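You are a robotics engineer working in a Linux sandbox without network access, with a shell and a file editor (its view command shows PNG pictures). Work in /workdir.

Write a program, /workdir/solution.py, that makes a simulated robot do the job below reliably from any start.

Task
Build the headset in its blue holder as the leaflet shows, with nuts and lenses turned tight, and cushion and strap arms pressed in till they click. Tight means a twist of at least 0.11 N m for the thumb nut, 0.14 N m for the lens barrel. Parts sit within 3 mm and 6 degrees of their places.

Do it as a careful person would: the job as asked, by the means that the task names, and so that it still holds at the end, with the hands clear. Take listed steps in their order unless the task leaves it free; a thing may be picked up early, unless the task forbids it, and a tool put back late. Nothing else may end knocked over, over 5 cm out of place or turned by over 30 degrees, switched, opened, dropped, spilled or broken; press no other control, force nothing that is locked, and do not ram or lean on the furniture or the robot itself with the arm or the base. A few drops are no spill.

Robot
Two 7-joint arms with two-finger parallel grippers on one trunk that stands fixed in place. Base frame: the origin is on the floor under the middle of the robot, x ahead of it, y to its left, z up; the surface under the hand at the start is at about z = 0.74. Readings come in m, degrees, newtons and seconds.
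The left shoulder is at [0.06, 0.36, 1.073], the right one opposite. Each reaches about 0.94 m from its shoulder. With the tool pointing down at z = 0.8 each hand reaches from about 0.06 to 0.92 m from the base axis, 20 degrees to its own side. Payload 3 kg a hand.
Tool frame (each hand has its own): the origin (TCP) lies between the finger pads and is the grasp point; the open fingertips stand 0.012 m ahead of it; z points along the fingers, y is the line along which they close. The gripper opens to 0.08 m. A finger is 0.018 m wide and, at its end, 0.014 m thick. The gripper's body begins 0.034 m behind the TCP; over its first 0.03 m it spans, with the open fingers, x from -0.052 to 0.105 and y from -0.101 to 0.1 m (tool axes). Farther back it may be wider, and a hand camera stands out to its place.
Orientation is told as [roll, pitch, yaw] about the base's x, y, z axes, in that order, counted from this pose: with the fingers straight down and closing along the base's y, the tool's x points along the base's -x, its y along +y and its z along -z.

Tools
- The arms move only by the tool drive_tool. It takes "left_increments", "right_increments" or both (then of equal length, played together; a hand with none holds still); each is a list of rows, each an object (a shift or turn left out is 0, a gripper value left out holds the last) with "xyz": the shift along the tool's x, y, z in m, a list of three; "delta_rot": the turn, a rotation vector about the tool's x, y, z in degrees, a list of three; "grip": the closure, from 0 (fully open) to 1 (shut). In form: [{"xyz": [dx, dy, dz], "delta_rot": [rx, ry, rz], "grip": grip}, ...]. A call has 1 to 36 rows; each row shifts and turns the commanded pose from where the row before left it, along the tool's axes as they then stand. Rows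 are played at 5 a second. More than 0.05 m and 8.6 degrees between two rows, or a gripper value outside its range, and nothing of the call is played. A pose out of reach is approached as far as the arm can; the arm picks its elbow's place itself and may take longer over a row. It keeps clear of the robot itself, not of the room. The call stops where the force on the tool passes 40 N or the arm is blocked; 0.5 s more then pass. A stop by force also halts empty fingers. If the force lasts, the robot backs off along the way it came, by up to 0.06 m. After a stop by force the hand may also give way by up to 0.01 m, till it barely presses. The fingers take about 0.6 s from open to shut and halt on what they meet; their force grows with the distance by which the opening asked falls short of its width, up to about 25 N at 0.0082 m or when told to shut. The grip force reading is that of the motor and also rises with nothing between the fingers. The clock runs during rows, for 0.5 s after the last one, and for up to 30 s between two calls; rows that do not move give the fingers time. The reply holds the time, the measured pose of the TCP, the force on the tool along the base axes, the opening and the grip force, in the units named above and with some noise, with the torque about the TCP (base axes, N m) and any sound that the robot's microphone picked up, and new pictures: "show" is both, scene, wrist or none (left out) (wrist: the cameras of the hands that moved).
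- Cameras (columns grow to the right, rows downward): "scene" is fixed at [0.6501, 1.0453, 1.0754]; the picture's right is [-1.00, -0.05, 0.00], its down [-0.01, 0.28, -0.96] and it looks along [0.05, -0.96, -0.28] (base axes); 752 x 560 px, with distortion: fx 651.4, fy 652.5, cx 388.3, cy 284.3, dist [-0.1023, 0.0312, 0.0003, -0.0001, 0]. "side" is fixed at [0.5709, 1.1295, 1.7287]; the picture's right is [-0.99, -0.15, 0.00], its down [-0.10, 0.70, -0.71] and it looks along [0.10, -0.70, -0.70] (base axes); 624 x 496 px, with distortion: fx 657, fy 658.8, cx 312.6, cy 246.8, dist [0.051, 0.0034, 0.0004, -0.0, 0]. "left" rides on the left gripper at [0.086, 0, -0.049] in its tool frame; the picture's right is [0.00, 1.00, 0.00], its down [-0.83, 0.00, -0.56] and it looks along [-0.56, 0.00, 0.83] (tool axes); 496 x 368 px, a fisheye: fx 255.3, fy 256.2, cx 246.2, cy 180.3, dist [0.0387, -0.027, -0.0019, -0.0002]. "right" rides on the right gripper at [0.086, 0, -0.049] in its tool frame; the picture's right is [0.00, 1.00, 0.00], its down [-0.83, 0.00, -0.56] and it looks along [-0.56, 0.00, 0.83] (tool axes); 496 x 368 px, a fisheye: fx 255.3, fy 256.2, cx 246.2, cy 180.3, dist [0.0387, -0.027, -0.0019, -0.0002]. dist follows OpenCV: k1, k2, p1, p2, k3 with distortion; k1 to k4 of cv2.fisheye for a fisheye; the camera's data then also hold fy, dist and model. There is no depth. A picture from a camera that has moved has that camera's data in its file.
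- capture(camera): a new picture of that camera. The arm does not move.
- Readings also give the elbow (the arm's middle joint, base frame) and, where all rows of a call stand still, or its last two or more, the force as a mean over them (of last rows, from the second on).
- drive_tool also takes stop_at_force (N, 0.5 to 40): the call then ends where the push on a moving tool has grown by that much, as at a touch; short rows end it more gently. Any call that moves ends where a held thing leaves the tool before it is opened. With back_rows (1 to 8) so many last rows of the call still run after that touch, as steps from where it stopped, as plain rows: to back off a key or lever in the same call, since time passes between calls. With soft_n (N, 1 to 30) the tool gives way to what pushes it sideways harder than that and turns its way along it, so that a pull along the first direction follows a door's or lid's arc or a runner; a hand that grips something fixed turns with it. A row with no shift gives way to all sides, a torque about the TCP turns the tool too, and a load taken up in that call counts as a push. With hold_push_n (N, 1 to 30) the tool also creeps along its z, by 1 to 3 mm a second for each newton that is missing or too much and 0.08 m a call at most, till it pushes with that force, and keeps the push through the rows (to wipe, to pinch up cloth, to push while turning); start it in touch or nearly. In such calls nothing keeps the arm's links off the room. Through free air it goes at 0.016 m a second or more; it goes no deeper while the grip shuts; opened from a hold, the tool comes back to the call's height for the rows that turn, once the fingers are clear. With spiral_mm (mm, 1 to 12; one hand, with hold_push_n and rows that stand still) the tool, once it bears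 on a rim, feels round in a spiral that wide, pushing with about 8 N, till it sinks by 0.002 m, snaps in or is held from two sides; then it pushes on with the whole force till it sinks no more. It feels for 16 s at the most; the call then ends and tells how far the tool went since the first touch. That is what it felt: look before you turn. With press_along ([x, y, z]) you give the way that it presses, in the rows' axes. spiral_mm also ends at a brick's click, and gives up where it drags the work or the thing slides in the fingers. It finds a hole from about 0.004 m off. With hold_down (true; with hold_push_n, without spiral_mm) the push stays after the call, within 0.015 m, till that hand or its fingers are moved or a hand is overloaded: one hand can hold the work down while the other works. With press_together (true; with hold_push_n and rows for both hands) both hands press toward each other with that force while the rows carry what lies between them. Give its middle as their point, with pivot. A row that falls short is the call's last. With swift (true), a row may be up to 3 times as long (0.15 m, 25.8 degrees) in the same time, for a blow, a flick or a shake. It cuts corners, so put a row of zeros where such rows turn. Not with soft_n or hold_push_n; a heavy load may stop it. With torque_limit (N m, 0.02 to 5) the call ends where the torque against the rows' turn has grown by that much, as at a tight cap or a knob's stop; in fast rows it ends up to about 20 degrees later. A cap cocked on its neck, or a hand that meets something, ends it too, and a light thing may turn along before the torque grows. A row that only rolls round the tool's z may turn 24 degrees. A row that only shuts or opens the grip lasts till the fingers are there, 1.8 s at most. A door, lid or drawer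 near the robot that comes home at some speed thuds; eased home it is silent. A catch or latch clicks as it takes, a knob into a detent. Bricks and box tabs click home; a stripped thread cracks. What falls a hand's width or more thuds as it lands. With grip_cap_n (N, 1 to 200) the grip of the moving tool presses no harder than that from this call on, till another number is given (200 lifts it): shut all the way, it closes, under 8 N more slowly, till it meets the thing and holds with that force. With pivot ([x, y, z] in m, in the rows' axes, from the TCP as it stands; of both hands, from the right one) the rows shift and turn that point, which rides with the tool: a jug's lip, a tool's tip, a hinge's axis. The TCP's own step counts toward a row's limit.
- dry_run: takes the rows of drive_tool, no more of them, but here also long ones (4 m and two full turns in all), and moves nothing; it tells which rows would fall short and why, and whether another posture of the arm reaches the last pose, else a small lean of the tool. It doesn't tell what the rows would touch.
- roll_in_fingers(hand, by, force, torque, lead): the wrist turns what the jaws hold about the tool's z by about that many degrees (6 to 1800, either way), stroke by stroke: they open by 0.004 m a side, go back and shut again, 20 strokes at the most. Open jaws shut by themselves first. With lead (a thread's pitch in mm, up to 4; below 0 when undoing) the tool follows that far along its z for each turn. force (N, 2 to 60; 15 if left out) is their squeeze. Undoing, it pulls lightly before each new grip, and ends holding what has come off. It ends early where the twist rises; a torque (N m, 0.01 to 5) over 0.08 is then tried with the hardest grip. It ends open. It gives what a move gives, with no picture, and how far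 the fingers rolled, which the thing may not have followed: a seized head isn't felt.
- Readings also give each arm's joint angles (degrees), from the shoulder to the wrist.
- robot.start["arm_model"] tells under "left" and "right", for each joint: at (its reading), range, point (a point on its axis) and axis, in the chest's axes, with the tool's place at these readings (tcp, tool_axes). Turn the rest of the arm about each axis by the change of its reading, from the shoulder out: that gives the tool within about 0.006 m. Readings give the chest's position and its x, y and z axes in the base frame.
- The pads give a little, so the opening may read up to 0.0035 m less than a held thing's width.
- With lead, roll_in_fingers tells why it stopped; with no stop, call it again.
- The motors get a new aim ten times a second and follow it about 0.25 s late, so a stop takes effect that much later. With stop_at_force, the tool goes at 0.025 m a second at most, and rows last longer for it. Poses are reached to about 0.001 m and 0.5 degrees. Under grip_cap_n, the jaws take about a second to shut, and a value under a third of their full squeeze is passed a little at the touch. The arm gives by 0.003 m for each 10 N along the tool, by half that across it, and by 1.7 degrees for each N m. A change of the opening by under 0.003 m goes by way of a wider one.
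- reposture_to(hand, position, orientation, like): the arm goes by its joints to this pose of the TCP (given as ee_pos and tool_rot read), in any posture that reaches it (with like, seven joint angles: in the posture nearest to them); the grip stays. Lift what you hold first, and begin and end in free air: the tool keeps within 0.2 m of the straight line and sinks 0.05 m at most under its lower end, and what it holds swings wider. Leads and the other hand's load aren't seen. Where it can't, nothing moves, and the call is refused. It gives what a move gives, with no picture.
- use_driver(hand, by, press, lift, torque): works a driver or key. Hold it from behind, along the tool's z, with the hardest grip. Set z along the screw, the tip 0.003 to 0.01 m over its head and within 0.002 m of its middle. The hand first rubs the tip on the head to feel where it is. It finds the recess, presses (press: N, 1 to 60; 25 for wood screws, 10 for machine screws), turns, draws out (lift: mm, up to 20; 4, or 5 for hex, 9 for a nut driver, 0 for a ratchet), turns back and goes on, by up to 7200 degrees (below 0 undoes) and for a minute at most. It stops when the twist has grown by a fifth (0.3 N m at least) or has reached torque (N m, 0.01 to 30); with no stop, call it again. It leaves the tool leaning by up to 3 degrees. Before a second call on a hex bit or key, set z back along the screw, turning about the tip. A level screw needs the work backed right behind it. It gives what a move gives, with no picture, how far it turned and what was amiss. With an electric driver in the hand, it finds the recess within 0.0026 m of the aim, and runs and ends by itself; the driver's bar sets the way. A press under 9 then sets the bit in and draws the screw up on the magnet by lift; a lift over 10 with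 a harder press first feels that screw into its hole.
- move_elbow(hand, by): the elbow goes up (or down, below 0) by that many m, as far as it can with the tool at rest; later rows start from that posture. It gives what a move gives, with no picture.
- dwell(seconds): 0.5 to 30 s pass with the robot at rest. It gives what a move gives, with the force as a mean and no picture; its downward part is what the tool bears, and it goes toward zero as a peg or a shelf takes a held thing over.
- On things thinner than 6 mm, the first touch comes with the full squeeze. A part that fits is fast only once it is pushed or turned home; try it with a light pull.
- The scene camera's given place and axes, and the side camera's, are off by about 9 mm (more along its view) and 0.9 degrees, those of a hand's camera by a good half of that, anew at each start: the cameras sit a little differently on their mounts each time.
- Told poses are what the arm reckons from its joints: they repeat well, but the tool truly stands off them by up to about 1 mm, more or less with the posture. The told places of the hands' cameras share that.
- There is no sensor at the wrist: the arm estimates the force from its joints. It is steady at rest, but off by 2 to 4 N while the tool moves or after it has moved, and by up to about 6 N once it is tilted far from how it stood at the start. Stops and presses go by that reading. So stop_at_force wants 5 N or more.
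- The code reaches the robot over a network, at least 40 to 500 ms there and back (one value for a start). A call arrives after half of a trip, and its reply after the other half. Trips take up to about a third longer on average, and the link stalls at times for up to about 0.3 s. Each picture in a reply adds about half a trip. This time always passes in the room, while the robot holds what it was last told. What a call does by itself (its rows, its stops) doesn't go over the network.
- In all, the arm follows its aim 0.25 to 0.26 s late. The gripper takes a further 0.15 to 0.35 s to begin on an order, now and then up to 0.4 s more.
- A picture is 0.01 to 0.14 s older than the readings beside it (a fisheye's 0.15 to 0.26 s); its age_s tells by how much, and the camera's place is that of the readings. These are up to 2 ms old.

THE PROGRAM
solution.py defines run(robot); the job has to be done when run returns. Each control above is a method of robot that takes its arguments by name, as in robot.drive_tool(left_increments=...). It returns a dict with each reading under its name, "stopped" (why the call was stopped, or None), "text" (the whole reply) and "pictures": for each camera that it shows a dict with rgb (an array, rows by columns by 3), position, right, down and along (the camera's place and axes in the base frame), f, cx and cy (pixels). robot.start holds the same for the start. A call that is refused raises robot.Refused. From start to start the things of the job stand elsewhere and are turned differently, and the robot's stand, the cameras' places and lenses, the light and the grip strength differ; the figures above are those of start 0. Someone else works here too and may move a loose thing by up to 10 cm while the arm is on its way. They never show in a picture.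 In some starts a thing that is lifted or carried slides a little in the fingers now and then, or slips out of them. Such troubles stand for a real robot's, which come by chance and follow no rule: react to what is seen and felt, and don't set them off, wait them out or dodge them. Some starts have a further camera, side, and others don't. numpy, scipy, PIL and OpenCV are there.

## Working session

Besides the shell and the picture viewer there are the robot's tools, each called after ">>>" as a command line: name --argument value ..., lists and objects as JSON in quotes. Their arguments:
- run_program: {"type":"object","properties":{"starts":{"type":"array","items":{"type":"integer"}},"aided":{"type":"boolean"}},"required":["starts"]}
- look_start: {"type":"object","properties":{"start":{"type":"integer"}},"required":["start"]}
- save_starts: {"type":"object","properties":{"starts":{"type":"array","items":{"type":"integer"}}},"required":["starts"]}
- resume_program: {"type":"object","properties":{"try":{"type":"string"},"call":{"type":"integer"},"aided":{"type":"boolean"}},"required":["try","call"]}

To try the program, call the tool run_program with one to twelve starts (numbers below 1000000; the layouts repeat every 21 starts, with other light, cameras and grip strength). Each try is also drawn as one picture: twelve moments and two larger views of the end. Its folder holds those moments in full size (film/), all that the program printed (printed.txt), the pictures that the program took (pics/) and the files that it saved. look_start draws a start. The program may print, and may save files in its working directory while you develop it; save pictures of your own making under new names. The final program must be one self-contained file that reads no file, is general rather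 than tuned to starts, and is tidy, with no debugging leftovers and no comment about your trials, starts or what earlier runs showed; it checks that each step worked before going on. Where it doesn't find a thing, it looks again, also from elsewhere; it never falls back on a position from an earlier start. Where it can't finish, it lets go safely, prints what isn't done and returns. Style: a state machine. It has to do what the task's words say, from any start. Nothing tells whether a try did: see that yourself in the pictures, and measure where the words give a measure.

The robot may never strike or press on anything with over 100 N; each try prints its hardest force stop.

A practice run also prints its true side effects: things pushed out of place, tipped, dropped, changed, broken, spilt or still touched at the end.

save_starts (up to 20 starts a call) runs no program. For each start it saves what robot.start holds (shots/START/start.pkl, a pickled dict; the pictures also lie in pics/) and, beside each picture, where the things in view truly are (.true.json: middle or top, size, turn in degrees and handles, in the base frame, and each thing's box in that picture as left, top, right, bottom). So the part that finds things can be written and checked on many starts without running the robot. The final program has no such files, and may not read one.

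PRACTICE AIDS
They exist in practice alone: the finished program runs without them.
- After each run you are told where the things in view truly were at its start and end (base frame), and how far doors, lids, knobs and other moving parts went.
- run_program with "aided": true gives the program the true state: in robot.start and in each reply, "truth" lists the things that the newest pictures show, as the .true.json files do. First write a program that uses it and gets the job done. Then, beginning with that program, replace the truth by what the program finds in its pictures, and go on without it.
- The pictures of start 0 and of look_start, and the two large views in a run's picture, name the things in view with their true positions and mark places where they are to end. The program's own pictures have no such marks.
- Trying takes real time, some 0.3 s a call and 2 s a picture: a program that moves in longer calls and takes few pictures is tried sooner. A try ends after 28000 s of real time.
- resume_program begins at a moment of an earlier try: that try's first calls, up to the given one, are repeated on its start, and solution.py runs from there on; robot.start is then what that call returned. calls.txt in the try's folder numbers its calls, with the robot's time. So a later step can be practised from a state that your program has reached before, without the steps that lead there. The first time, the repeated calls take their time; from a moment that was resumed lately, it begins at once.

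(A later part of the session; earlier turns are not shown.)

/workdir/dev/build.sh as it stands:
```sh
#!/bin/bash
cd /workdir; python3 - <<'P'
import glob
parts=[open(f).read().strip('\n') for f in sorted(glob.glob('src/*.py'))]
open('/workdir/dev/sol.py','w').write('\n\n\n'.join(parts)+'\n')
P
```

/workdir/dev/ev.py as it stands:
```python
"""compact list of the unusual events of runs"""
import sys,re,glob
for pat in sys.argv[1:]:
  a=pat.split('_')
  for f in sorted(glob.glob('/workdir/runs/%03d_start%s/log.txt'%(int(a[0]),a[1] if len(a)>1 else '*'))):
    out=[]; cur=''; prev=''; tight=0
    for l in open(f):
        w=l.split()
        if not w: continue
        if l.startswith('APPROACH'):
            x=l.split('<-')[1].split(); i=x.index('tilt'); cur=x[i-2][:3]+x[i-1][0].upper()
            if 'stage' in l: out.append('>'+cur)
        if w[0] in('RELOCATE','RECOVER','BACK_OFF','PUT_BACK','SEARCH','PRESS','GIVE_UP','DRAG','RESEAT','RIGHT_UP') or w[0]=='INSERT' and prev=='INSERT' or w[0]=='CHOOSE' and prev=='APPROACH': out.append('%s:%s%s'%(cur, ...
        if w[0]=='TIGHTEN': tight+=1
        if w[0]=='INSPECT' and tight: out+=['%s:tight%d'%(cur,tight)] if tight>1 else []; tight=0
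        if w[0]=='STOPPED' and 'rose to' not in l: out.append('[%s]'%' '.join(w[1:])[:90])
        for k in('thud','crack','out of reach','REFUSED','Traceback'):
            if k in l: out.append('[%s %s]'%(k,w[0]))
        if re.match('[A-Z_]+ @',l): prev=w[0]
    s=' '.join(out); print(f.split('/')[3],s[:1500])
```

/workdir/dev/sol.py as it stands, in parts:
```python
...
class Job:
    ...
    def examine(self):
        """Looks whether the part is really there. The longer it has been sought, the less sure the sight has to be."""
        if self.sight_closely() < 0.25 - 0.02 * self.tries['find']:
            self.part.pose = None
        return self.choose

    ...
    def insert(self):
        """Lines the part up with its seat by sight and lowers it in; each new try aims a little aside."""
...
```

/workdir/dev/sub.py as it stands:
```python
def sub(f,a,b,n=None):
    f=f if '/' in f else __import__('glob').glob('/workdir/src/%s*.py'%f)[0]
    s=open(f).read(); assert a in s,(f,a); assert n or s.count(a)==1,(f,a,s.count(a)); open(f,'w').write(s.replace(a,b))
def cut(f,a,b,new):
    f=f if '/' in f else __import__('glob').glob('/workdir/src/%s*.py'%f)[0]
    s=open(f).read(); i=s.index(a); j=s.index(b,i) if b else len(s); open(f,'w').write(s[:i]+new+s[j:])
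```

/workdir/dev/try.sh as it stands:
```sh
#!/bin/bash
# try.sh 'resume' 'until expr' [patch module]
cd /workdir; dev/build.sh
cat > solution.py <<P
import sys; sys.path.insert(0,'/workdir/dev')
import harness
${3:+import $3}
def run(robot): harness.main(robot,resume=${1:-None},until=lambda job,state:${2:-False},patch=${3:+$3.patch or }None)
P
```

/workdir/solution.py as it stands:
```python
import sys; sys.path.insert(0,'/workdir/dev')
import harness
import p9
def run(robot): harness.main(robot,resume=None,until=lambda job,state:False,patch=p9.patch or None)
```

```bash
cd /workdir && sed -n 283,330p src/70_job.py
```

```text
        if place is None:
            return self.finish
        if place is not self.place:
            self.place, self.tries = place, collections.Counter()
        self.count('fetch', 24)
        if any(self.plan_ahead(part) for part in self.loose):
            return self.approach
        parts = [part for part in self.loose if part.kind is place.kind]
        if any(part.pose is None for part in parts):
            return self.search
        parts = [part for part in parts if not on_bench(part.pose)] or parts
        plans = [(plan_move(self.arms, part, self.holder @ place.seat, self.things(part)), part) for part in parts]
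        plans = [(plan, part) for plan, part in plans if plan]
        if plans:
            self.plan, self.part = min(plans, key=lambda option: option[0].cost + 2 * (not option[0].final))
            return self.approach
        self.part = parts[self.count('take', 6) % len(parts)]
        return self.make_room

    def make_room(self):
        """Frees a part that no hand can take: moves a loose neighbour away, or else draws it into the open."""
        hemmed = self.part
        points = apply(hemmed.pose, solid_points(hemmed.kind.shape))
        for part in self.loose:
            if part is not hemmed and part.pose is not None and room(points, [(part.kind.shape, part.pose)]) < 20:
                things = self.things(part)
                if plan := plan_to_spot(pick_holds(self.arms, part, things), part.kind, part.pose[:2, 3], things,
                                        suits=lambda goal: distance(goal, hemmed.pose) > 110 + part.kind.shape.radius):
                    self.plan, self.part = plan, part
                    return self.approach
        if plan := drag_plan(self.arms, hemmed, self.things(hemmed)):
            self.plan = plan
            return self.drag
        return self.locate

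    def plan_ahead(self, part):
        """Plans to move a part away now if the growing headset would keep the hands from it."""
        if part.pose is None or part.kind is self.place.kind or distance(part.pose, self.holder) > 230:
            return False
        place = [place for place in self.places if place.kind is part.kind][-1]
        if within_grasp(self.arms, part, part.pose, self.assembly(place)):
            return False
        things = self.things(part)
        holds = pick_holds(self.arms, part, things)
        plan = staged_plan(self.arms, holds, part, self.holder @ place.seat, things, self.things(part, place))
        if plan:
            self.plan, self.part = plan, part
        return plan is not None
```

```bash
cd /workdir && time python3 dev/tt.py 54_1011:12,22,61 54_1014:18,24,27,8 54_1020:31,7 2>&1 | tail -30; nproc
```

```text
54_1011:12 carrier  r65  m 0.55 d [-0. -1. -1.] tilt 11/11 yaw -67/-66  9s
54_1011:22 housing  r79  m 0.45 d [-0.  0. -1.] tilt 25/25 yaw -77/-78  7s
54_1011:61 cushion  r71  m 0.47 d [ 1.  0. -5.] tilt 5/5 yaw -87/-87  5s
54_1014:18 carrier  r65  m 0.40 d [ 0.  1. -2.] tilt 40/43 yaw -90/-90  10s
54_1014:24 screen   r33  m 0.55 d [ 0.  1. -1.] tilt 14/13 yaw -125/145  10s
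54_1014:27 housing  r79  m 0.56 d [ 0.  1. -1.] tilt 17/17 yaw -81/-81  7s
54_1014:8 module   r21  m 0.42 d [ 0.  1. -1.] tilt 64/64 yaw 89/-1  8s
54_1020:31 barrel   r29  m 0.22 d [-0. -0. -0.] tilt 30/28 yaw -149/-127  10s
54_1020:7 board    r65  m 0.61 d [ 0. -0. -0.] tilt 8/8 yaw -4/-4  8s
2
real	0m39.592s
user	1m13.282s
sys	0m2.277s
```

```bash
cd /workdir && python3 - <<'P'
import sys; sys.path.insert(0,'dev')
from sub import *
sub('70',"< 0.25 - 0.02 * self.tries['find']","< 0.21 - 0.012 * self.tries['find']")
P
dev/try.sh None False; cp dev/sol.py dev/sol_055.py; cat solution.py
```

```text
import sys; sys.path.insert(0,'/workdir/dev')
import harness

def run(robot): harness.main(robot,resume=None,until=lambda job,state:False,patch=None)
```

>>> run_program --starts '[78,79,80,81,82,83,84,85]'

```text
start 78: the program ran to its end; ended at 904 s after 398 calls; force stops 0; side effects: none; picture: runs/055_start78/film.png
truly, at the start (base frame, m): main board middle [0.768, 0.327, 0.746], turned -81.0 degrees; flat battery middle [0.626, 0.501, 0.745], turned -169.0 degrees; cooling fan middle [0.895, 0.106, 0.745], turned 162.0 degrees; screen carrier middle [0.877, 0.29, 0.749], turned 81.0 degrees; visor housing middle [0.849, -0.241, 0.757], turned -91.0 degrees; camera module middle [0.624, 0.248, 0.748], turned -21.0 degrees; eye screen middle [0.608, 0.163, 0.745], turned 166.0 degrees; camera module middle [0.543, 0.2, 0.748], turned 97.0 degrees; eye screen middle [0.688, 0.418, 0.745], turned -91.0 degrees; thumb nut middle [0.537, -0.409, 0.748], turned -71.0 degrees; lens barrel middle [0.603, -0.137, 0.751], turned -102.0 degrees; strap arm middle [0.589, -0.016, 0.745], turned 76.0 degrees; thumb nut middle [0.578, -0.281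, 0.748], turned -177.0 degrees; lens barrel middle [0.661, -0.058, 0.751], turned 106.0 degrees; strap arm middle [0.673, 0.049, 0.745], turned -99.0 degrees; face cushion middle [0.71, -0.29, 0.767], turned -104.0 degrees
truly, at the end (base frame, m): main board middle [0.767, 0.05, 0.762], turned -90.0 degrees; flat battery middle [0.766, 0.089, 0.763], turned 90.0 degrees; cooling fan middle [0.768, 0.011, 0.763], turned 90.0 degrees; screen carrier middle [0.767, 0.05, 0.767], turned -90.0 degrees; visor housing middle [0.761, 0.05, 0.779], turned -90.0 degrees; camera module middle [0.727, 0.097, 0.76], turned -180.0 degrees; eye screen middle [0.769, 0.019, 0.778], turned -90.0 degrees; camera module middle [0.727, 0.003, 0.76], turned -91.0 degrees; eye screen middle [0.767, 0.082, 0.778], turned -180.0 degrees; thumb nut middle [0.761, -0.023, 0.796], turned -13.0 degrees; lens barrel middle [0.768, 0.082, 0.797], turned 139.0 degrees; strap arm middle [0.761, -0.05, 0.833], turned 90.0 degrees; thumb nut middle [0.76, 0.123, 0.796], turned 60.0 degrees; lens barrel middle [0.768, 0.018, 0.797], turned -27.0 degrees; strap arm middle [0.76, 0.149, 0.833], turned -90.0 degrees; face cushion middle [0.761, 0.05, 0.818], turned -90.0 degrees
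The headset is built.
done ['right strap arm'] calls 398 real 723

start 79: the program ran to its end; ended at 893 s after 395 calls; force stops 0; side effects: none; picture: runs/055_start79/film.png
truly, at the start (base frame, m): main board middle [0.741, 0.399, 0.746], turned -90.0 degrees; flat battery middle [0.873, 0.508, 0.745], turned 179.0 degrees; cooling fan middle [0.606, 0.397, 0.745], turned -67.0 degrees; screen carrier middle [0.941, 0.415, 0.749], turned 180.0 degrees; visor housing middle [0.823, -0.233, 0.757], turned -88.0 degrees; camera module middle [0.565, 0.267, 0.748], turned 96.0 degrees; eye screen middle [0.804, 0.589, 0.745], turned -135.0 degrees; camera module middle [0.59, 0.317, 0.748], turned 97.0 degrees; eye screen middle [0.654, 0.494, 0.745], turned 69.0 degrees; thumb nut middle [0.581, -0.076, 0.748], turned 164.0 degrees; lens barrel middle [0.591, 0.029, 0.751], turned 37.0 degrees; strap arm middle [0.584, 0.148, 0.745], turned 97.0 degrees; thumb nut middle [0.66, 0.025, 0.748], turned 146.0 degrees; lens barrel middle [0.584, -0.227, 0.751], turned 78.0 degrees; strap arm middle [0.658, 0.112, 0.745], turned -91.0 degrees; face cushion middle [0.699, -0.16, 0.767], turned -94.0 degrees
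truly, at the end (base frame, m): main board middle [0.766, 0.149, 0.762], turned -89.0 degrees; flat battery middle [0.765, 0.189, 0.763], turned -89.0 degrees; cooling fan middle [0.766, 0.11, 0.763], turned -89.0 degrees; screen carrier middle [0.766, 0.149, 0.767], turned -89.0 degrees; visor housing middle [0.76, 0.15, 0.779], turned -89.0 degrees; camera module middle [0.726, 0.196, 0.76], turned 1.0 degrees; eye screen middle [0.766, 0.181, 0.778], turned -89.0 degrees; camera module middle [0.727, 0.102, 0.76], turned -89.0 degrees; eye screen middle [0.767, 0.118, 0.778], turned 91.0 degrees; thumb nut middle [0.761, 0.076, 0.796], turned 15.0 degrees; lens barrel middle [0.766, 0.182, 0.797], turned -127.0 degrees; strap arm middle [0.762, 0.05, 0.833], turned 91.0 degrees; thumb nut middle [0.759, 0.222, 0.796], turned -21.0 degrees; lens barrel middle [0.768, 0.118, 0.797], turned -55.0 degrees; strap arm middle [0.758, 0.249, 0.833], turned -89.0 degrees; face cushion middle [0.76, 0.15, 0.818], turned -89.0 degrees
The headset is built.
done ['right strap arm'] calls 395 real 708

start 80: the program ran to its end; ended at 1153 s after 451 calls; force stops 0; side effects: none; picture: runs/055_start80/film.png
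truly, at the start (base frame, m): main board middle [0.767, 0.261, 0.746], turned -74.0 degrees; flat battery middle [0.65, 0.471, 0.745], turned 149.0 degrees; cooling fan middle [0.623, 0.234, 0.745], turned 166.0 degrees; screen carrier middle [0.871, 0.288, 0.749], turned -93.0 degrees; visor housing middle [0.831, -0.207, 0.757], turned -85.0 degrees; camera module middle [0.539, 0.311, 0.748], turned -95.0 degrees; eye screen middle [0.67, 0.315, 0.745], turned -2.0 degrees; camera module middle [0.782, 0.407, 0.748], turned -11.0 degrees; eye screen middle [0.668, 0.394, 0.745], turned 70.0 degrees; thumb nut middle [0.675, -0.399, 0.748], turned 139.0 degrees; lens barrel middle [0.642, -0.077, 0.751], turned 85.0 degrees; strap arm middle [0.568, 0.075, 0.745], turned 105.0 degrees; thumb nut middle [0.528, -0.152, 0.748], turned 49.0 degrees; lens barrel middle [0.734, -0.39, 0.751], turned 91.0 degrees; strap arm middle [0.653, 0.05, 0.745], turned -80.0 degrees; face cushion middle [0.655, -0.195, 0.767], turned -169.0 degrees
truly, at the end (base frame, m): main board middle [0.766, 0.05, 0.762], turned -89.0 degrees; flat battery middle [0.765, 0.089, 0.763], turned 91.0 degrees; cooling fan middle [0.766, 0.01, 0.763], turned -179.0 degrees; screen carrier middle [0.766, 0.05, 0.767], turned -89.0 degrees; visor housing middle [0.76, 0.05, 0.779], turned -89.0 degrees; camera module middle [0.726, 0.097, 0.76], turned 91.0 degrees; eye screen middle [0.766, 0.081, 0.778], turned 1.0 degrees; camera module middle [0.727, 0.003, 0.76], turned 91.0 degrees; eye screen middle [0.767, 0.018, 0.778], turned 1.0 degrees; thumb nut middle [0.761, -0.023, 0.796], turned -157.0 degrees; lens barrel middle [0.767, 0.082, 0.797], turned -33.0 degrees; strap arm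 middle [0.762, -0.049, 0.833], turned 91.0 degrees; thumb nut middle [0.759, 0.123, 0.796], turned -20.0 degrees; lens barrel middle [0.768, 0.018, 0.797], turned -42.0 degrees; strap arm middle [0.758, 0.149, 0.833], turned -89.0 degrees; face cushion middle [0.76, 0.05, 0.818], turned -89.0 degrees
The headset is built.
done ['right strap arm'] calls 451 real 903

start 81: the program ran to its end; ended at 1013 s after 404 calls; force stops 0; side effects: none; picture: runs/055_start81/film.png
truly, at the start (base frame, m): main board middle [0.76, 0.481, 0.746], turned 101.0 degrees; flat battery middle [0.713, 0.289, 0.745], turned 22.0 degrees; cooling fan middle [0.624, 0.553, 0.745], turned 135.0 degrees; screen carrier middle [0.876, 0.446, 0.749], turned -83.0 degrees; visor housing middle [0.839, -0.159, 0.757], turned -88.0 degrees; camera module middle [0.838, 0.266, 0.748], turned 169.0 degrees; eye screen middle [0.86, 0.147, 0.745], turned -146.0 degrees; camera module middle [0.814, 0.324, 0.748], turned -133.0 degrees; eye screen middle [0.626, 0.26, 0.745], turned 41.0 degrees; thumb nut middle [0.772, -0.367, 0.748], turned -41.0 degrees; lens barrel middle [0.654, -0.024, 0.751], turned 53.0 degrees; strap arm middle [0.587, 0.131, 0.745], turned 77.0 degrees; thumb nut middle [0.578, -0.022, 0.748], turned -106.0 degrees; lens barrel middle [0.604, -0.191, 0.751], turned -95.0 degrees; strap arm middle [0.66, 0.139, 0.745], turned -76.0 degrees; face cushion middle [0.71, -0.184, 0.767], turned -85.0 degrees
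truly, at the end (base frame, m): main board middle [0.765, 0.1, 0.762], turned -90.0 degrees; flat battery middle [0.765, 0.14, 0.763], turned 90.0 degrees; cooling fan middle [0.765, 0.061, 0.763], turned 0.0 degrees; screen carrier middle [0.766, 0.1, 0.767], turned -90.0 degrees; visor housing middle [0.761, 0.1, 0.779], turned -90.0 degrees; camera module middle [0.727, 0.052, 0.76], turned -180.0 degrees; eye screen middle [0.766, 0.068, 0.778], turned -90.0 degrees; camera module middle [0.727, 0.146, 0.76], turned -180.0 degrees; eye screen middle [0.766, 0.131, 0.778], turned 0.0 degrees; thumb nut middle [0.76, 0.026, 0.796], turned 101.0 degrees; lens barrel middle [0.768, 0.132, 0.797], turned -66.0 degrees; strap arm middle [0.76, 0.2, 0.833], turned -90.0 degrees; thumb nut middle [0.76, 0.172, 0.796], turned 123.0 degrees; lens barrel middle [0.768, 0.068, 0.797], turned 131.0 degrees; strap arm middle [0.761, 0.001, 0.833], turned 90.0 degrees; face cushion middle [0.761, 0.1, 0.818], turned -90.0 degrees
The headset is built.
done ['right strap arm'] calls 404 real 789

start 82: the program ran to its end; ended at 1183 s after 468 calls; force stops 0; side effects: none; picture: runs/055_start82/film.png
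truly, at the start (base frame, m): main board middle [0.757, 0.241, 0.746], turned 95.0 degrees; flat battery middle [0.565, 0.148, 0.745], turned -177.0 degrees; cooling fan middle [0.637, 0.121, 0.745], turned 24.0 degrees; screen carrier middle [0.917, 0.274, 0.749], turned -33.0 degrees; visor housing middle [0.912, -0.446, 0.757], turned -108.0 degrees; camera module middle [0.68, 0.034, 0.748], turned -165.0 degrees; eye screen middle [0.77, 0.096, 0.745], turned -106.0 degrees; camera module middle [0.85, 0.372, 0.748], turned 35.0 degrees; eye screen middle [0.636, 0.204, 0.745], turned 49.0 degrees; thumb nut middle [0.579, -0.157, 0.748], turned -90.0 degrees; lens barrel middle [0.659, -0.454, 0.751], turned 147.0 degrees; strap arm middle [0.574, -0.069, 0.745], turned 84.0 degrees; thumb nut middle [0.6, -0.231, 0.748], turned -72.0 degrees; lens barrel middle [0.64, -0.354, 0.751], turned 105.0 degrees; strap arm middle [0.659, -0.104, 0.745], turned -84.0 degrees; face cushion middle [0.754, -0.269, 0.767], turned -99.0 degrees
truly, at the end (base frame, m): main board middle [0.766, -0.05, 0.762], turned -89.0 degrees; flat battery middle [0.766, -0.011, 0.763], turned -89.0 degrees; cooling fan middle [0.767, -0.09, 0.763], turned -89.0 degrees; screen carrier middle [0.766, -0.05, 0.767], turned -89.0 degrees; visor housing middle [0.76, -0.05, 0.779], turned -89.0 degrees; camera module middle [0.727, -0.097, 0.76], turned 180.0 degrees; eye screen middle [0.767, -0.082, 0.778], turned -179.0 degrees; camera module middle [0.726, -0.004, 0.76], turned 1.0 degrees; eye screen middle [0.767, -0.019, 0.778], turned 1.0 degrees; thumb nut middle [0.759, 0.023, 0.796], turned -12.0 degrees; lens barrel middle [0.767, -0.082, 0.797], turned -166.0 degrees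; strap arm middle [0.761, -0.15, 0.833], turned 91.0 degrees; thumb nut middle [0.761, -0.123, 0.796], turned -11.0 degrees; lens barrel middle [0.767, -0.018, 0.797], turned 166.0 degrees; strap arm middle [0.759, 0.049, 0.833], turned -89.0 degrees; face cushion middle [0.76, -0.05, 0.818], turned -89.0 degrees
The headset is built.
done ['right strap arm'] calls 468 real 890

start 83: the program ran to its end; ended at 852 s after 323 calls; force stops 0; side effects: none; picture: runs/055_start83/film.png
truly, at the start (base frame, m): main board middle [0.706, 0.314, 0.746], turned -171.0 degrees; flat battery middle [0.877, 0.081, 0.745], turned 22.0 degrees; cooling fan middle [0.836, 0.473, 0.745], turned -46.0 degrees; screen carrier middle [0.858, 0.23, 0.749], turned 75.0 degrees; visor housing middle [0.865, -0.279, 0.757], turned -64.0 degrees; camera module middle [0.615, 0.076, 0.748], turned 78.0 degrees; eye screen middle [0.562, 0.455, 0.745], turned 68.0 degrees; camera module middle [0.552, 0.311, 0.748], turned 137.0 degrees; eye screen middle [0.678, 0.179, 0.745], turned 162.0 degrees; thumb nut middle [0.648, -0.119, 0.748], turned 17.0 degrees; lens barrel middle [0.59, -0.399, 0.751], turned -23.0 degrees; strap arm middle [0.551, 0.033, 0.745], turned 87.0 degrees; thumb nut middle [0.71, -0.139, 0.748], turned -106.0 degrees; lens barrel middle [0.566, -0.161, 0.751], turned 148.0 degrees; strap arm middle [0.617, -0.031, 0.745], turned -108.0 degrees; face cushion middle [0.695, -0.302, 0.767], turned -93.0 degrees
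truly, at the end (base frame, m): main board middle [0.766, -0.001, 0.762], turned -91.0 degrees; flat battery middle [0.767, 0.038, 0.763], turned 89.0 degrees; cooling fan middle [0.765, -0.04, 0.763], turned 179.0 degrees; screen carrier middle [0.766, -0.001, 0.767], turned -91.0 degrees; visor housing middle [0.76, 0.0, 0.779], turned -91.0 degrees; camera module middle [0.725, -0.047, 0.76], turned 89.0 degrees; eye screen middle [0.766, -0.032, 0.778], turned -1.0 degrees; camera module middle [0.727, 0.047, 0.76], turned 89.0 degrees; eye screen middle [0.767, 0.031, 0.778], turned 89.0 degrees; thumb nut middle [0.761, 0.072, 0.796], turned -156.0 degrees; lens barrel middle [0.59, -0.399, 0.751], turned -23.0 degrees; strap arm middle [0.551, 0.033, 0.745], turned 87.0 degrees; thumb nut middle [0.759, -0.074, 0.796], turned -140.0 degrees; lens barrel middle [0.566, -0.161, 0.751], turned 148.0 degrees; strap arm middle [0.617, -0.031, 0.745], turned -108.0 degrees; face cushion middle [0.695, -0.302, 0.767], turned -93.0 degrees
Giving up: too many tries to tighten the right thumb nut.
Not fitted: right thumb nut, left lens barrel, right lens barrel, face cushion, left strap arm, right strap arm.
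done ['left thumb nut'] calls 323 real 750

start 84: the program ran to its end; ended at 928 s after 413 calls; force stops 0; side effects: none; picture: runs/055_start84/film.png
truly, at the start (base frame, m): main board middle [0.671, 0.337, 0.746], turned -102.0 degrees; flat battery middle [0.632, 0.207, 0.745], turned -32.0 degrees; cooling fan middle [0.72, 0.484, 0.745], turned -41.0 degrees; screen carrier middle [0.821, 0.398, 0.749], turned -97.0 degrees; visor housing middle [0.836, -0.136, 0.757], turned -90.0 degrees; camera module middle [0.575, 0.369, 0.748], turned -146.0 degrees; eye screen middle [0.867, 0.177, 0.745], turned 85.0 degrees; camera module middle [0.529, 0.147, 0.748], turned 84.0 degrees; eye screen middle [0.804, 0.543, 0.745], turned 172.0 degrees; thumb nut middle [0.613, -0.007, 0.748], turned 79.0 degrees; lens barrel middle [0.573, -0.287, 0.751], turned 104.0 degrees; strap arm middle [0.569, 0.094, 0.745], turned 93.0 degrees; thumb nut middle [0.835, 0.025, 0.749], turned -104.0 degrees; lens barrel middle [0.748, -0.366, 0.751], turned -144.0 degrees; strap arm middle [0.67, 0.033, 0.745], turned -85.0 degrees; face cushion middle [0.7, -0.175, 0.767], turned -92.0 degrees
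truly, at the end (base frame, m): main board middle [0.766, 0.101, 0.762], turned -90.0 degrees; flat battery middle [0.766, 0.14, 0.763], turned -90.0 degrees; cooling fan middle [0.766, 0.062, 0.763], turned 180.0 degrees; screen carrier middle [0.766, 0.101, 0.767], turned -90.0 degrees; visor housing middle [0.76, 0.1, 0.779], turned -90.0 degrees; camera module middle [0.727, 0.148, 0.76], turned 0.0 degrees; eye screen middle [0.767, 0.069, 0.778], turned 0.0 degrees; camera module middle [0.727, 0.053, 0.76], turned -90.0 degrees; eye screen middle [0.767, 0.132, 0.778], turned -180.0 degrees; thumb nut middle [0.76, 0.173, 0.796], turned -65.0 degrees; lens barrel middle [0.767, 0.068, 0.797], turned -30.0 degrees; strap arm middle [0.76, 0.2, 0.833], turned -90.0 degrees; thumb nut middle [0.761, 0.027, 0.796], turned 135.0 degrees; lens barrel middle [0.767, 0.132, 0.797], turned 96.0 degrees; strap arm middle [0.761, 0.001, 0.833], turned 90.0 degrees; face cushion middle [0.76, 0.1, 0.818], turned -90.0 degrees
The headset is built.
done ['right strap arm'] calls 413 real 760

start 85: the program ran to its end; ended at 1190 s after 447 calls; force stops 0; side effects: none; picture: runs/055_start85/film.png
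truly, at the start (base frame, m): main board middle [0.717, 0.372, 0.746], turned -66.0 degrees; flat battery middle [0.565, 0.305, 0.745], turned 118.0 degrees; cooling fan middle [0.622, 0.211, 0.745], turned -137.0 degrees; screen carrier middle [0.92, 0.335, 0.749], turned -49.0 degrees; visor housing middle [0.902, -0.352, 0.757], turned -21.0 degrees; camera module middle [0.64, 0.083, 0.748], turned -16.0 degrees; eye screen middle [0.697, 0.147, 0.745], turned -150.0 degrees; camera module middle [0.551, 0.123, 0.748], turned 113.0 degrees; eye screen middle [0.606, 0.437, 0.745], turned -121.0 degrees; thumb nut middle [0.58, -0.138, 0.748], turned -136.0 degrees; lens barrel middle [0.641, -0.179, 0.751], turned -176.0 degrees; strap arm middle [0.572, 0.029, 0.745], turned 66.0 degrees; thumb nut middle [0.55, -0.327, 0.748], turned -102.0 degrees; lens barrel middle [0.56, -0.474, 0.751], turned 34.0 degrees; strap arm middle [0.671, -0.013, 0.745], turned -87.0 degrees; face cushion middle [0.693, -0.369, 0.767], turned -79.0 degrees
truly, at the end (base frame, m): main board middle [0.767, 0.0, 0.762], turned -89.0 degrees; flat battery middle [0.767, 0.039, 0.763], turned 91.0 degrees; cooling fan middle [0.767, -0.039, 0.763], turned -89.0 degrees; screen carrier middle [0.767, 0.0, 0.767], turned -89.0 degrees; visor housing middle [0.761, -0.001, 0.779], turned -89.0 degrees; camera module middle [0.727, -0.048, 0.76], turned -179.0 degrees; eye screen middle [0.768, -0.032, 0.778], turned -179.0 degrees; camera module middle [0.727, 0.045, 0.76], turned 0.0 degrees; eye screen middle [0.768, 0.031, 0.778], turned -179.0 degrees; thumb nut middle [0.759, 0.072, 0.796], turned 79.0 degrees; lens barrel middle [0.767, 0.031, 0.797], turned 66.0 degrees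; strap arm middle [0.76, 0.099, 0.833], turned -90.0 degrees; thumb nut middle [0.761, -0.074, 0.796], turned -97.0 degrees; lens barrel middle [0.768, -0.033, 0.797], turned 80.0 degrees; strap arm middle [0.762, -0.1, 0.833], turned 91.0 degrees; face cushion middle [0.761, -0.001, 0.818], turned -90.0 degrees
Giving up: too many tries to press in the right strap arm.
Not fitted: right strap arm.
done ['left strap arm'] calls 447 real 924
```

```bash
cd /workdir && cat dev/st.sh dev/sg.sh; python3 dev/ev.py 55 | cut -c1-220 | head -70
```

```text
#!/bin/bash
# st.sh RUN [n lines] : states, truths and stops
grep -v "^     fit" /workdir/runs/$(printf %03d $((10#$1)))_start${3:-*}/log.txt | sed 's/ q\[[^]]*\]//' | cut -c1-170 | grep -v "^  #.* [0-9]*r  \[.*F \[.*Tz [-0-9.]* *$" | uniq | head -${2:-90}
#!/bin/bash
# sg.sh RUN from to [width]: compact log between two call numbers
r=${1%%_*}; s=${1#*_}
awk -v a=$2 -v b=$3 '{if(match($0,/^  #[0-9]+/)) n=substr($0,4,RLENGTH-3)+0; else if(match($0,/fit p[0-9]+/)) n=substr($0,RSTART+5,RLENGTH-5)+0; if(n>=a&&n<=b) print}' /workdir/runs/$(printf %03d $((10#$r)))_start$s/log.txt | sed 's/ Tz [-0-9.]* q\(7 [-0-9]*\|\[[^]]*\]\)//; s/^ *//' | grep -v "^CHOOSE" | cut -c1-${4:-150}
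055_start78 >armR >carL >nutR nutL:tight3 >armL
055_start79 >armL armL:relocate@41 >armR modL:relocate@74 >carL [stopped in row 24 (left hand): the held thing left the tool; the commanded pose is now the] >armL
055_start80 >armR >carL [stopped in row 7 (left hand): the held thing left the tool; the commanded pose is now the ] nutL:recover@229 [stopped in row 21 (right hand): the held thing left the tool; the commanded pose is n
055_start81 >scrL >armL >carL >nutR
055_start82 >armR armR:relocate@46 >armR >carL >scrL cusR:press@352 [stopped in row 17 (left hand): the held thing left the tool; the commanded pose is now the] armL:recover@366 >armR [stopped in row 8 (left hand): the h
055_start83 >batL boaL:relocate@84 >carL nutR:give_up@320
055_start84 >nutL >armR nutL:tight2 >barR >barR cusL:press@363 armR:choose@393
055_start85 >armL [stopped in row 12 (left hand): the held thing left the tool; the commanded pose is now the] boaL:recover@89 >carL >scrL >houR cusR:press@385 armR:press@432 armR:press@436 armR:press@440 armR:press@444 
```

```bash
cd /workdir && tail -75 runs/055_start83/printed.txt | cut -c1-260
```

```text
Giving up: too many tries to tighten the right thumb nut.
Not fitted: right thumb nut, left lens barrel, right lens barrel, face cushion, left strap arm, right strap arm.
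done ['left thumb nut'] calls 323 real 750
```

```bash
cd /workdir && dev/sg.sh 55_83 255 325 230
```

```text
#255 526s L 4r  [760.0 73.7 849.8] [0.0 -0.2 -47.9] w24.5 F [0.5 -0.9 -0.4] 
fit p256 visor housing sup 0.59 n513 [0.31 -0.57 0.07 0.01 -0.00 -0.75]
fit p256 thumb nut sup 0.71 n71 [0.01 0.76 0.23 -0.07 0.01 0.01]
fit p256 thumb nut sup 0.73 n72 [-0.07 0.94 -0.24 -1.09 0.38 0.06]
APPROACH @256 right thumb nut <- thumb nut right tilt 0 final cost 0.0 open 30 [711.2 -137.9 740.0 0.0 0.0]
#257 532s L 23r  [600.0 660.4 1020.0] [-0.1 -0.1 -0.4] w24.5 F [-0.3 0.1 -0.5] 
#258 536s R 21r  [711.6 -138.3 805.9] [0.1 -0.1 74.9] w29.6 F [0.5 0.3 2.2] 
fit p259 thumb nut sup 0.71 n72 [-1.76 -1.43 -0.11 0.00 -0.00 0.00]
fit p259 thumb nut sup 0.71 n72 [-1.78 -1.48 -0.06 -0.00 0.00 0.00]
PICK @259
#260 538s R 3r  [709.1 -139.6 782.5] [0.1 -0.1 74.9] w29.6 F [0.0 -0.5 1.6] 
#261 540s R 7r saf=8.0 [709.7 -139.5 761.8] [-0.3 0.1 74.9] w29.6 F [0.8 1.4 2.5] 
#262 541s R 2r  [709.7 -139.5 761.7] [-0.3 0.1 74.9] w15.0 F [-0.1 1.5 2.2] 
fit p263 thumb nut sup 0.70 n54 [0.01 -0.64 -0.06 0.00 0.00 0.00]
CARRY @263
#264 544s R 9r  [758.8 -71.9 835.1] pg[-0.45 -0.27 25.84 -0.00 0.10 0.07] w15.0 F [2.1 -2.3 0.7] 
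#265 544s R 2r saf=12.0 [759.6 -72.6 834.1] pg[0.24 0.54 24.84 -0.00 0.10 0.17] w15.0 F [0.7 -1.5 1.3] 
INSERT @265
fit p266 thumb nut sup 0.63 n52 [0.01 0.04 -0.03 -0.00 -0.03 -0.00]
fit p266 thumb nut sup 0.66 n52 [0.18 0.03 -0.17 0.00 -1.61 -0.00]
fit p266 thumb nut sup 0.66 n52 [0.27 0.02 -0.27 0.02 -2.40 0.00]
fit p266 visor housing sup 0.52 n430 [0.73 -0.25 -0.38 -0.00 0.02 -0.37]
#267 546s R 2r saf=16.0 [758.2 -72.7 826.8] pg[-0.24 -0.30 17.52 -0.30 -0.27 0.04] w15.0 F [-0.2 -0.5 2.3] 
#268 547s R 11r saf=8.0 [758.7 -73.1 823.0] pg[0.15 0.21 13.72 -0.30 -0.27 0.04] w15.0 F [-0.4 -1.6 3.1] STOP 5 force
#269 551s R 17r saf=20.0 [758.4 -72.4 820.8] pg[-0.66 0.09 11.51 0.20 0.03 0.04] w15.0 F [2.2 -1.3 -0.8] 
#270 552s R 2r  [758.4 -72.4 820.7] pg[-0.66 0.09 11.41 0.20 0.03 0.04] w15.0 F [1.9 -1.3 -0.9] 
#271 554s R 8r saf=8.0 [758.5 -73.3 814.2] pg[0.20 0.16 4.91 0.10 0.13 0.04] w15.0 F [-0.4 -1.4 1.4] STOP 7 force
fit p272 thumb nut sup 0.65 n52 [-0.02 -0.06 -0.05 -0.01 0.07 0.00]
fit p272 thumb nut sup 0.67 n54 [0.03 -0.06 -0.04 -0.02 0.92 0.00]
fit p272 thumb nut sup 0.67 n51 [-0.05 -0.05 0.02 -0.00 1.08 0.00]
fit p272 visor housing sup 0.52 n325 [-1.01 -0.25 -0.38 -0.00 0.01 0.09]
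SCREW @272
#273 556s R 2r  [758.5 -73.2 814.3] pg[1.15 0.40 4.97 0.21 0.06 -0.05] w15.0 F [1.7 -1.7 0.9] 
#274 558s R 8r  [758.2 -72.8 813.9] [0.2 -0.3 -65.6] w15.0 F [0.7 0.4 0.5] 
RUN_DOWN @274
#275 565s R 30r  [758.5 -72.5 812.7] [0.2 0.2 -66.2] w14.6 F [2.4 -1.9 1.9] 
#276 573s R 30r  [758.3 -72.0 813.0] [0.1 0.0 -66.4] w14.6 F [3.9 -0.5 1.6] 
#277 580s R 30r  [758.4 -72.5 812.2] [0.0 -0.2 -66.0] w14.6 F [4.5 -1.8 1.4] 
#278 588s R 30r  [758.2 -72.1 811.8] [0.2 0.1 -65.9] w14.6 F [3.5 0.4 0.9] 
#279 595s R 30r  [758.3 -72.5 811.2] [0.1 0.1 -66.0] w14.6 F [5.0 -1.9 -0.6] 
#280 603s R 30r  [758.3 -73.0 809.4] [-0.1 -0.1 -65.9] w14.6 F [4.4 -2.2 0.6] 
#281 610s R 30r  [758.1 -72.4 810.1] [-0.1 0.1 -65.8] w14.6 F [1.5 -0.1 0.2] 
#282 618s R 30r  [757.6 -71.6 810.2] [0.1 0.0 -65.7] w15.6 F [1.4 2.4 0.0] 
fit p283 thumb nut sup 0.69 n53 [0.13 -0.09 -0.07 0.00 0.00 0.00]
#284 626s R 30r  [757.9 -72.5 809.9] [0.0 -0.1 -65.7] w14.3 F [1.3 -0.8 -0.8] 
TIGHTEN @284
#285 629s R 11r  [757.7 -73.0 810.1] [0.2 0.1 104.6] w21.3 F [0.7 -1.1 -0.7] 
#286 638s R roll_in_fingers by=55 force=25 torque=0.135 [759.3 -72.9 809.3] [0.0 0.2 49.6] w24.1 F [0.8 -1.8 -0.1] fingers rolled: 55.0 | strokes: 1
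TIGHTEN @286
#287 639s R 6r  [758.1 -72.3 810.4] [0.2 -0.2 104.0] w21.3 F [1.1 0.1 0.8] 
#288 656s R roll_in_fingers by=55 force=25 torque=0.135 [758.5 -73.8 810.5] [0.0 -0.2 82.7] w24.1 F [1.0 2.5 0.4] fingers rolled: 55.0 | strokes: 2
TIGHTEN @288
#289 657s R 4r  [757.5 -73.0 809.5] [0.0 -0.1 104.2] w21.1 F [-0.6 -0.5 0.9] 
#290 672s R roll_in_fingers by=55 force=25 torque=0.135 [758.6 -74.0 809.5] [0.0 0.0 85.2] w24.1 F [0.1 -0.1 1.0] fingers rolled: 55.0 | strokes: 2
TIGHTEN @290
#291 678s R 23r  [758.5 -72.8 809.8] [-0.1 0.1 -66.1] w14.3 F [1.6 0.9 1.2] 
#292 682s R 11r  [758.8 -72.9 810.3] [-0.1 0.0 104.3] w21.3 F [-0.2 1.4 0.4] 
#293 697s R roll_in_fingers by=55 force=25 torque=0.135 [758.8 -74.3 810.0] [0.0 -0.3 82.7] w24.1 F [-0.1 -1.2 -0.4] fingers rolled: 55.0 | strokes: 2
TIGHTEN @293
#294 699s R 4r  [758.3 -72.1 809.8] [0.0 -0.2 104.3] w21.3 F [0.1 -0.1 1.4] 
#295 706s R roll_in_fingers by=55 force=25 torque=0.135 [758.7 -72.2 809.9] [0.0 0.0 49.2] w24.1 F [2.3 -0.3 0.9] fingers rolled: 55.0 | strokes: 1
TIGHTEN @295
#296 708s R 6r  [757.7 -73.0 809.9] [0.0 0.2 104.4] w21.3 F [1.9 -1.3 0.4] 
#297 715s R roll_in_fingers by=55 force=25 torque=0.135 [758.7 -72.7 810.0] [0.0 -0.2 49.3] w24.1 F [1.6 1.0 -1.0] fingers rolled: 55.0 | strokes: 1
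TIGHTEN @297
#298 717s R 6r  [757.8 -73.1 810.4] [0.0 0.1 104.2] w21.3 F [0.0 -1.1 0.6] 
#299 733s R roll_in_fingers by=55 force=25 torque=0.135 [758.4 -73.9 810.6] [0.0 -0.1 84.4] w24.1 F [0.5 -1.7 0.3] fingers rolled: 55.0 | strokes: 2
TIGHTEN @299
#300 739s R 23r  [758.7 -72.3 809.5] [0.0 0.3 -65.8] w14.3 F [0.1 1.4 1.5] 
#301 742s R 11r  [758.3 -72.8 810.0] [-0.1 0.2 104.4] w21.3 F [1.2 -0.9 2.5] 
#302 750s R roll_in_fingers by=55 force=25 torque=0.135 [759.2 -72.7 809.8] [0.0 -0.1 49.2] w24.1 F [0.8 -0.9 2.4] fingers rolled: 55.0 | strokes: 1
TIGHTEN @302
#303 751s R 6r  [757.6 -72.7 810.0] [0.2 0.0 104.3] w21.3 F [2.4 -1.2 1.0] 
#304 758s R roll_in_fingers by=55 force=25 torque=0.135 [759.3 -73.1 810.2] [-0.1 0.0 49.1] w24.1 F [-0.2 -0.3 3.4] fingers rolled: 55.0 | strokes: 1
TIGHTEN @304
#305 760s R 6r  [758.2 -72.4 810.5] [0.2 0.0 104.1] w21.3 F [0.8 -2.4 1.7] 
#306 767s R roll_in_fingers by=55 force=25 torque=0.135 [759.4 -73.0 809.7] [0.1 0.0 49.0] w24.1 F [0.8 -2.5 1.3] fingers rolled: 55.0 | strokes: 1
TIGHTEN @306
#307 769s R 6r  [758.0 -72.8 810.2] [0.1 0.3 104.3] w21.3 F [-0.2 -0.5 1.2] 
#308 776s R roll_in_fingers by=55 force=25 torque=0.135 [759.5 -72.7 810.5] [0.0 -0.1 49.5] w24.1 F [0.3 0.6 0.5] fingers rolled: 55.0 | strokes: 1
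TIGHTEN @308
#309 783s R 25r  [758.2 -72.7 809.6] [0.0 -0.1 -66.4] w14.3 F [2.5 -2.4 0.8] 
#310 786s R 11r  [757.7 -73.3 810.1] [0.1 0.2 104.2] w21.3 F [0.7 -0.1 -0.2] 
#311 793s R roll_in_fingers by=55 force=25 torque=0.135 [759.5 -73.2 810.1] [0.0 0.2 49.4] w24.1 F [0.4 -0.3 0.4] fingers rolled: 55.0 | strokes: 1
TIGHTEN @311
#312 795s R 6r  [757.8 -72.4 809.8] [-0.1 0.1 104.2] w21.1 F [-0.4 0.2 0.3] 
#313 802s R roll_in_fingers by=55 force=25 torque=0.135 [759.9 -72.5 809.5] [0.0 0.2 48.8] w24.1 F [-0.1 0.5 0.3] fingers rolled: 55.0 | strokes: 1
TIGHTEN @313
#314 804s R 6r  [757.9 -72.9 809.9] [-0.1 0.0 104.2] w21.1 F [-0.3 1.6 -0.3] 
#315 811s R roll_in_fingers by=55 force=25 torque=0.135 [759.5 -73.1 810.0] [0.0 -0.4 49.6] w24.1 F [0.7 0.4 -0.2] fingers rolled: 55.0 | strokes: 1
TIGHTEN @315
#316 813s R 6r  [757.9 -72.5 809.8] [0.2 0.2 104.1] w21.1 F [1.1 -1.2 0.6] 
#317 820s R roll_in_fingers by=55 force=25 torque=0.135 [759.7 -73.0 810.1] [0.1 0.2 49.0] w24.1 F [0.4 -1.1 2.4] fingers rolled: 55.0 | strokes: 1
TIGHTEN @317
#318 826s R 25r  [758.4 -72.2 810.4] [0.0 -0.1 -66.0] w14.3 F [3.5 -0.3 -0.6] 
#319 830s R 11r  [758.0 -72.7 809.8] [0.2 0.0 104.4] w21.3 F [0.4 -0.2 0.5] 
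#320 844s R roll_in_fingers by=55 force=25 torque=0.135 [759.1 -73.0 809.5] [0.1 0.1 50.9] w23.9 F [-0.5 -1.6 1.3] fingers rolled: 55.0 | strokes: 2
TIGHTEN @320
Giving up: too many tries to tighten the right thumb nut.
GIVE_UP @320
#321 845s R 2r  [759.1 -73.1 809.5] [0.1 0.1 50.9] w30.0 F [-0.4 -1.6 1.4] 
FINISH @321
#322 847s L 5r  [600.1 660.1 1020.1] [-0.1 -0.1 0.1] w24.5 F [-0.9 -0.1 -0.1] 
#323 852s R 24r  [597.8 -660.1 1020.3] [0.1 0.1 -0.2] w30.0 F [0.3 0.3 2.2] 
Not fitted: right thumb nut, left lens barrel, right lens barrel, face cushion, left strap arm, right strap arm.
```

```bash
cd /workdir && dev/sg.sh 55_85 395 447 230
```

```text
#395 1064s L 3r  [579.6 46.8 778.7] [-0.3 44.8 66.2] w38.8 F [-1.6 -2.5 -0.2] 
#396 1067s L 7r saf=8.0 [580.1 47.1 756.3] [0.0 45.3 66.4] w38.8 F [-1.9 -1.5 0.1] 
#397 1069s L 2r  [580.1 47.1 756.5] [0.0 45.3 66.4] w24.3 F [-1.9 -1.5 0.2] 
fit p398 strap arm sup 0.60 n74 [1.52 0.14 -0.04 -0.00 -0.01 -0.13]
CARRY @398
#399 1076s L 31r  [670.3 110.2 908.1] pg[-0.04 -89.88 56.22 -0.20 -0.01 0.34] w24.3 F [-2.0 -2.3 -0.5] 
fit p400 strap arm sup 0.56 n74 [0.01 0.13 0.06 0.06 -0.04 0.01]
fit p400 strap arm sup 0.57 n74 [-0.01 0.12 0.10 0.07 -0.00 0.03]
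fit p400 strap arm sup 0.57 n74 [-0.02 0.12 0.10 0.07 -0.01 0.03]
fit p400 visor housing sup 0.40 n560 [0.33 -0.27 0.22 0.01 -0.01 -0.01]
#401 1080s L 7r  [759.1 109.8 929.0] pg[0.65 -0.77 77.19 -0.13 -0.05 0.06] w24.3 F [-1.6 -0.8 0.1] 
#402 1083s L 10r saf=12.0 [759.9 110.1 886.3] pg[0.35 0.00 34.49 -0.13 -0.05 -0.04] w24.3 F [-0.1 -2.2 -0.6] 
INSERT @402
fit p403 strap arm sup 0.54 n74 [-0.01 0.00 0.01 0.03 -0.06 0.00]
fit p403 strap arm sup 0.55 n72 [-0.14 -0.00 -0.15 0.05 -0.63 0.00]
fit p403 strap arm sup 0.55 n72 [-0.42 -0.00 -0.23 0.05 -0.96 0.00]
fit p403 visor housing sup 0.38 n220 [-0.33 0.01 -0.01 -0.00 -0.01 -0.10]
#404 1085s L 2r saf=16.0 [759.6 111.2 877.7] pg[-0.55 -0.36 25.80 0.18 0.29 0.04] w24.3 F [-0.7 -1.2 -0.9] 
#405 1089s L 15r saf=8.0 [759.8 110.9 853.1] pg[-0.18 -0.21 1.26 0.11 0.09 -0.03] w24.3 F [-1.9 -2.8 0.1] heard: snap | STOP 15 force
fit p406 strap arm sup 0.82 n53 [0.01 -0.04 0.02 0.03 -0.13 -0.01]
fit p406 strap arm sup 0.61 n74 [-0.08 -0.02 -0.23 0.00 -0.94 -0.00]
fit p406 strap arm sup 0.82 n54 [-0.30 -0.02 -0.27 -0.01 -1.15 -0.01]
fit p406 visor housing sup 0.43 n134 [0.08 -0.05 -0.25 -0.00 -0.01 0.10]
CLICK @406
#407 1091s L 2r  [759.8 110.9 853.1] pg[-0.12 -0.24 1.31 0.14 -0.04 -0.03] w24.3 F [-2.1 -2.5 -0.2] 
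#408 1093s L 2r  [759.8 110.9 853.1] [-0.1 -44.5 -89.7] w34.2 F [-1.8 -1.8 -0.2] 
INSPECT @408
#409 1095s L 4r  [760.5 111.1 892.7] [-0.1 -44.5 -89.6] w34.2 F [-1.6 -2.8 -1.2] 
fit p410 visor housing sup 0.36 n202 [-0.11 -0.03 0.15 -0.00 -0.00 0.01]
fit p410 strap arm sup 0.60 n110 [0.32 -0.10 0.01 0.00 -0.04 -0.06]
fit p410 strap arm sup 0.68 n112 [0.81 -0.03 -1.52 0.25 -1.72 -0.10]
APPROACH @410 right strap arm <- strap arm right tilt 45 final cost 0.6 open 38.5 [610.5 -89.8 740.0 150.1 0.0]
#411 1101s L 24r  [600.3 660.4 1019.4] [0.1 0.0 -0.1] w34.2 F [1.3 -0.2 -0.8] 
#412 1109s R 32r  [591.1 -78.1 802.3] [-0.2 44.7 150.0] w38.8 F [-1.6 2.9 -0.1] 
fit p413 strap arm sup 0.64 n131 [0.56 -0.46 -0.11 -0.00 -0.00 0.19]
fit p413 strap arm sup 0.64 n131 [0.56 -0.47 -0.13 -0.00 -0.00 0.19]
PICK @413
#414 1111s R 3r  [590.6 -77.7 779.5] [0.0 45.2 150.1] w38.8 F [-2.6 2.4 -0.9] 
#415 1113s R 7r saf=8.0 [590.6 -77.9 757.1] [0.0 45.2 150.1] w38.8 F [-1.8 -1.5 -1.9] 
#416 1115s R 2r  [590.6 -77.9 757.1] [0.0 45.2 150.1] w24.3 F [-1.1 -0.1 -2.3] 
fit p417 strap arm sup 0.56 n94 [1.16 -0.15 -0.04 0.00 -0.01 0.02]
CARRY @417
#418 1122s R 25r  [672.2 -111.0 909.5] pg[0.03 -89.07 56.49 -0.25 -0.19 0.34] w24.3 F [-0.7 1.7 -0.5] 
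fit p419 strap arm sup 0.30 n93 [-0.08 -0.06 -0.00 0.13 0.07 -0.01]
fit p419 strap arm sup 0.49 n97 [0.18 -0.00 -4.67 0.14 -1.23 0.01]
fit p419 strap arm sup 0.50 n97 [-0.17 -0.04 -5.01 0.17 -1.68 -0.00]
fit p419 visor housing sup 0.39 n619 [-0.12 -0.37 -0.22 0.01 -0.01 0.01]
#420 1125s R 7r  [761.4 -110.7 934.8] pg[0.05 0.61 77.22 -0.11 0.14 0.06] w24.3 F [-1.1 -1.0 1.8] 
#421 1128s R 10r saf=12.0 [761.7 -110.3 892.5] pg[-0.31 0.86 34.89 -0.19 0.04 0.13] w24.3 F [-0.1 -2.3 0.6] 
INSERT @421
fit p422 strap arm sup 0.45 n97 [-0.08 -0.05 -0.05 -0.01 0.11 -0.00]
fit p422 strap arm sup 0.48 n98 [-0.32 -0.04 0.17 -0.04 1.24 0.00]
fit p422 strap arm sup 0.49 n100 [-1.40 -0.05 0.27 -0.04 3.21 -0.01]
fit p422 visor housing sup 0.48 n251 [0.43 0.84 -0.02 -0.00 -0.00 0.10]
#423 1130s R 2r saf=16.0 [761.5 -110.2 883.1] pg[-0.71 -0.29 25.41 -0.18 -0.07 0.03] w24.3 F [-0.9 -0.5 0.9] 
#424 1132s R 15r saf=8.0 [761.9 -110.6 878.0] pg[-0.31 0.16 20.31 -0.11 -0.07 -0.04] w24.3 F [-0.1 -0.3 1.4] STOP 6 force
#425 1136s R 17r saf=20.0 [761.4 -111.0 875.6] pg[-0.10 -0.22 18.03 0.18 0.33 -0.02] w24.3 F [-0.4 0.9 -1.5] 
#426 1138s R 2r  [761.4 -111.1 875.6] pg[0.00 -0.22 18.03 0.18 0.33 -0.02] w24.3 F [-0.6 0.6 -0.8] 
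#427 1141s R 12r saf=8.0 [761.3 -110.7 858.2] pg[-0.40 -0.42 0.63 0.04 0.33 0.12] w24.3 F [-1.3 3.8 4.4] 
fit p428 strap arm sup 0.72 n76 [-0.11 0.03 -0.02 -0.02 0.09 0.01]
fit p428 strap arm sup 0.58 n88 [0.71 0.00 -0.14 -0.26 -1.62 0.02]
fit p428 strap arm sup 0.57 n100 [1.70 -0.05 1.61 0.07 2.31 -0.01]
fit p428 visor housing sup 0.36 n141 [0.66 -0.14 -0.34 0.00 0.02 0.02]
CLICK @428
#429 1144s R 5r  [761.9 -112.0 857.0] pg[1.10 0.12 -0.65 -0.01 0.15 0.10] w24.3 F [-5.1 0.0 19.8] 
#430 1145s R 4r  [761.9 -111.9 857.0] pg[1.05 0.18 -0.68 0.06 0.05 0.03] w24.3 F [-0.6 1.4 4.4] 
#431 1147s R 2r  [762.0 -111.9 857.0] pg[1.05 0.22 -0.68 -0.01 0.05 0.10] w24.3 F [-3.6 1.5 2.0] 
#432 1149s R 2r  [762.2 -113.3 857.3] [0.1 -43.8 90.4] w34.2 F [1.4 -2.0 -0.7] 
PRESS @432
#433 1150s R 4r  [762.4 -113.6 898.0] [0.1 -43.8 90.4] w34.2 F [-0.4 1.2 -0.6] 
#434 1156s R 22r  [761.5 -98.7 921.9] [-0.2 -0.1 0.4] w0.0 F [-1.1 0.1 2.5] 
#435 1157s R 2r  [761.6 -98.9 922.0] [-0.2 -0.2 0.4] w0.0 F [-0.9 0.2 1.4] 
#436 1161s R 18r saf=21 [762.3 -99.1 904.3] [-0.2 -0.1 0.3] w0.0 F [-1.3 1.2 3.9] STOP 16 force
PRESS @436
#437 1163s R 4r  [761.5 -99.6 943.9] [-0.2 -0.1 0.4] w0.0 F [-3.5 -1.9 1.1] 
#438 1165s R 6r  [761.5 -99.9 921.6] [0.2 0.2 0.4] w0.0 F [-0.3 1.8 -0.2] 
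#439 1166s R 2r  [761.5 -99.9 921.7] [0.2 0.2 0.4] w0.0 F [0.0 1.3 -0.4] 
#440 1171s R 18r saf=27 [762.0 -99.2 904.5] [0.1 0.2 0.4] w0.0 F [-5.3 -0.7 4.0] STOP 18 force
PRESS @440
#441 1172s R 4r  [761.5 -99.4 943.7] [0.1 0.0 0.4] w0.0 F [-3.9 0.2 0.1] 
#442 1175s R 6r  [761.8 -99.7 921.3] [0.1 0.0 0.4] w0.0 F [-2.6 -0.3 0.9] 
#443 1176s R 2r  [761.7 -99.7 921.3] [0.1 0.0 0.4] w0.0 F [-2.3 -0.5 0.9] 
#444 1180s R 18r saf=33 [762.4 -99.6 904.3] [0.2 -0.1 0.4] w0.0 F [-10.4 -4.4 29.4] 
PRESS @444
Giving up: too many tries to press in the right strap arm.
GIVE_UP @444
#445 1183s R 2r  [763.1 -99.5 904.4] [0.1 0.1 0.4] w38.0 F [-1.0 1.4 -0.1] 
FINISH @445
#446 1185s L 3r  [599.9 660.0 1019.6] [0.1 0.0 -0.1] w34.2 F [0.5 0.3 0.2] 
#447 1190s R 22r  [599.4 -659.8 1018.3] [0.2 -0.1 0.0] w38.0 F [-0.7 2.1 0.5] 
Not fitted: right strap arm.
```

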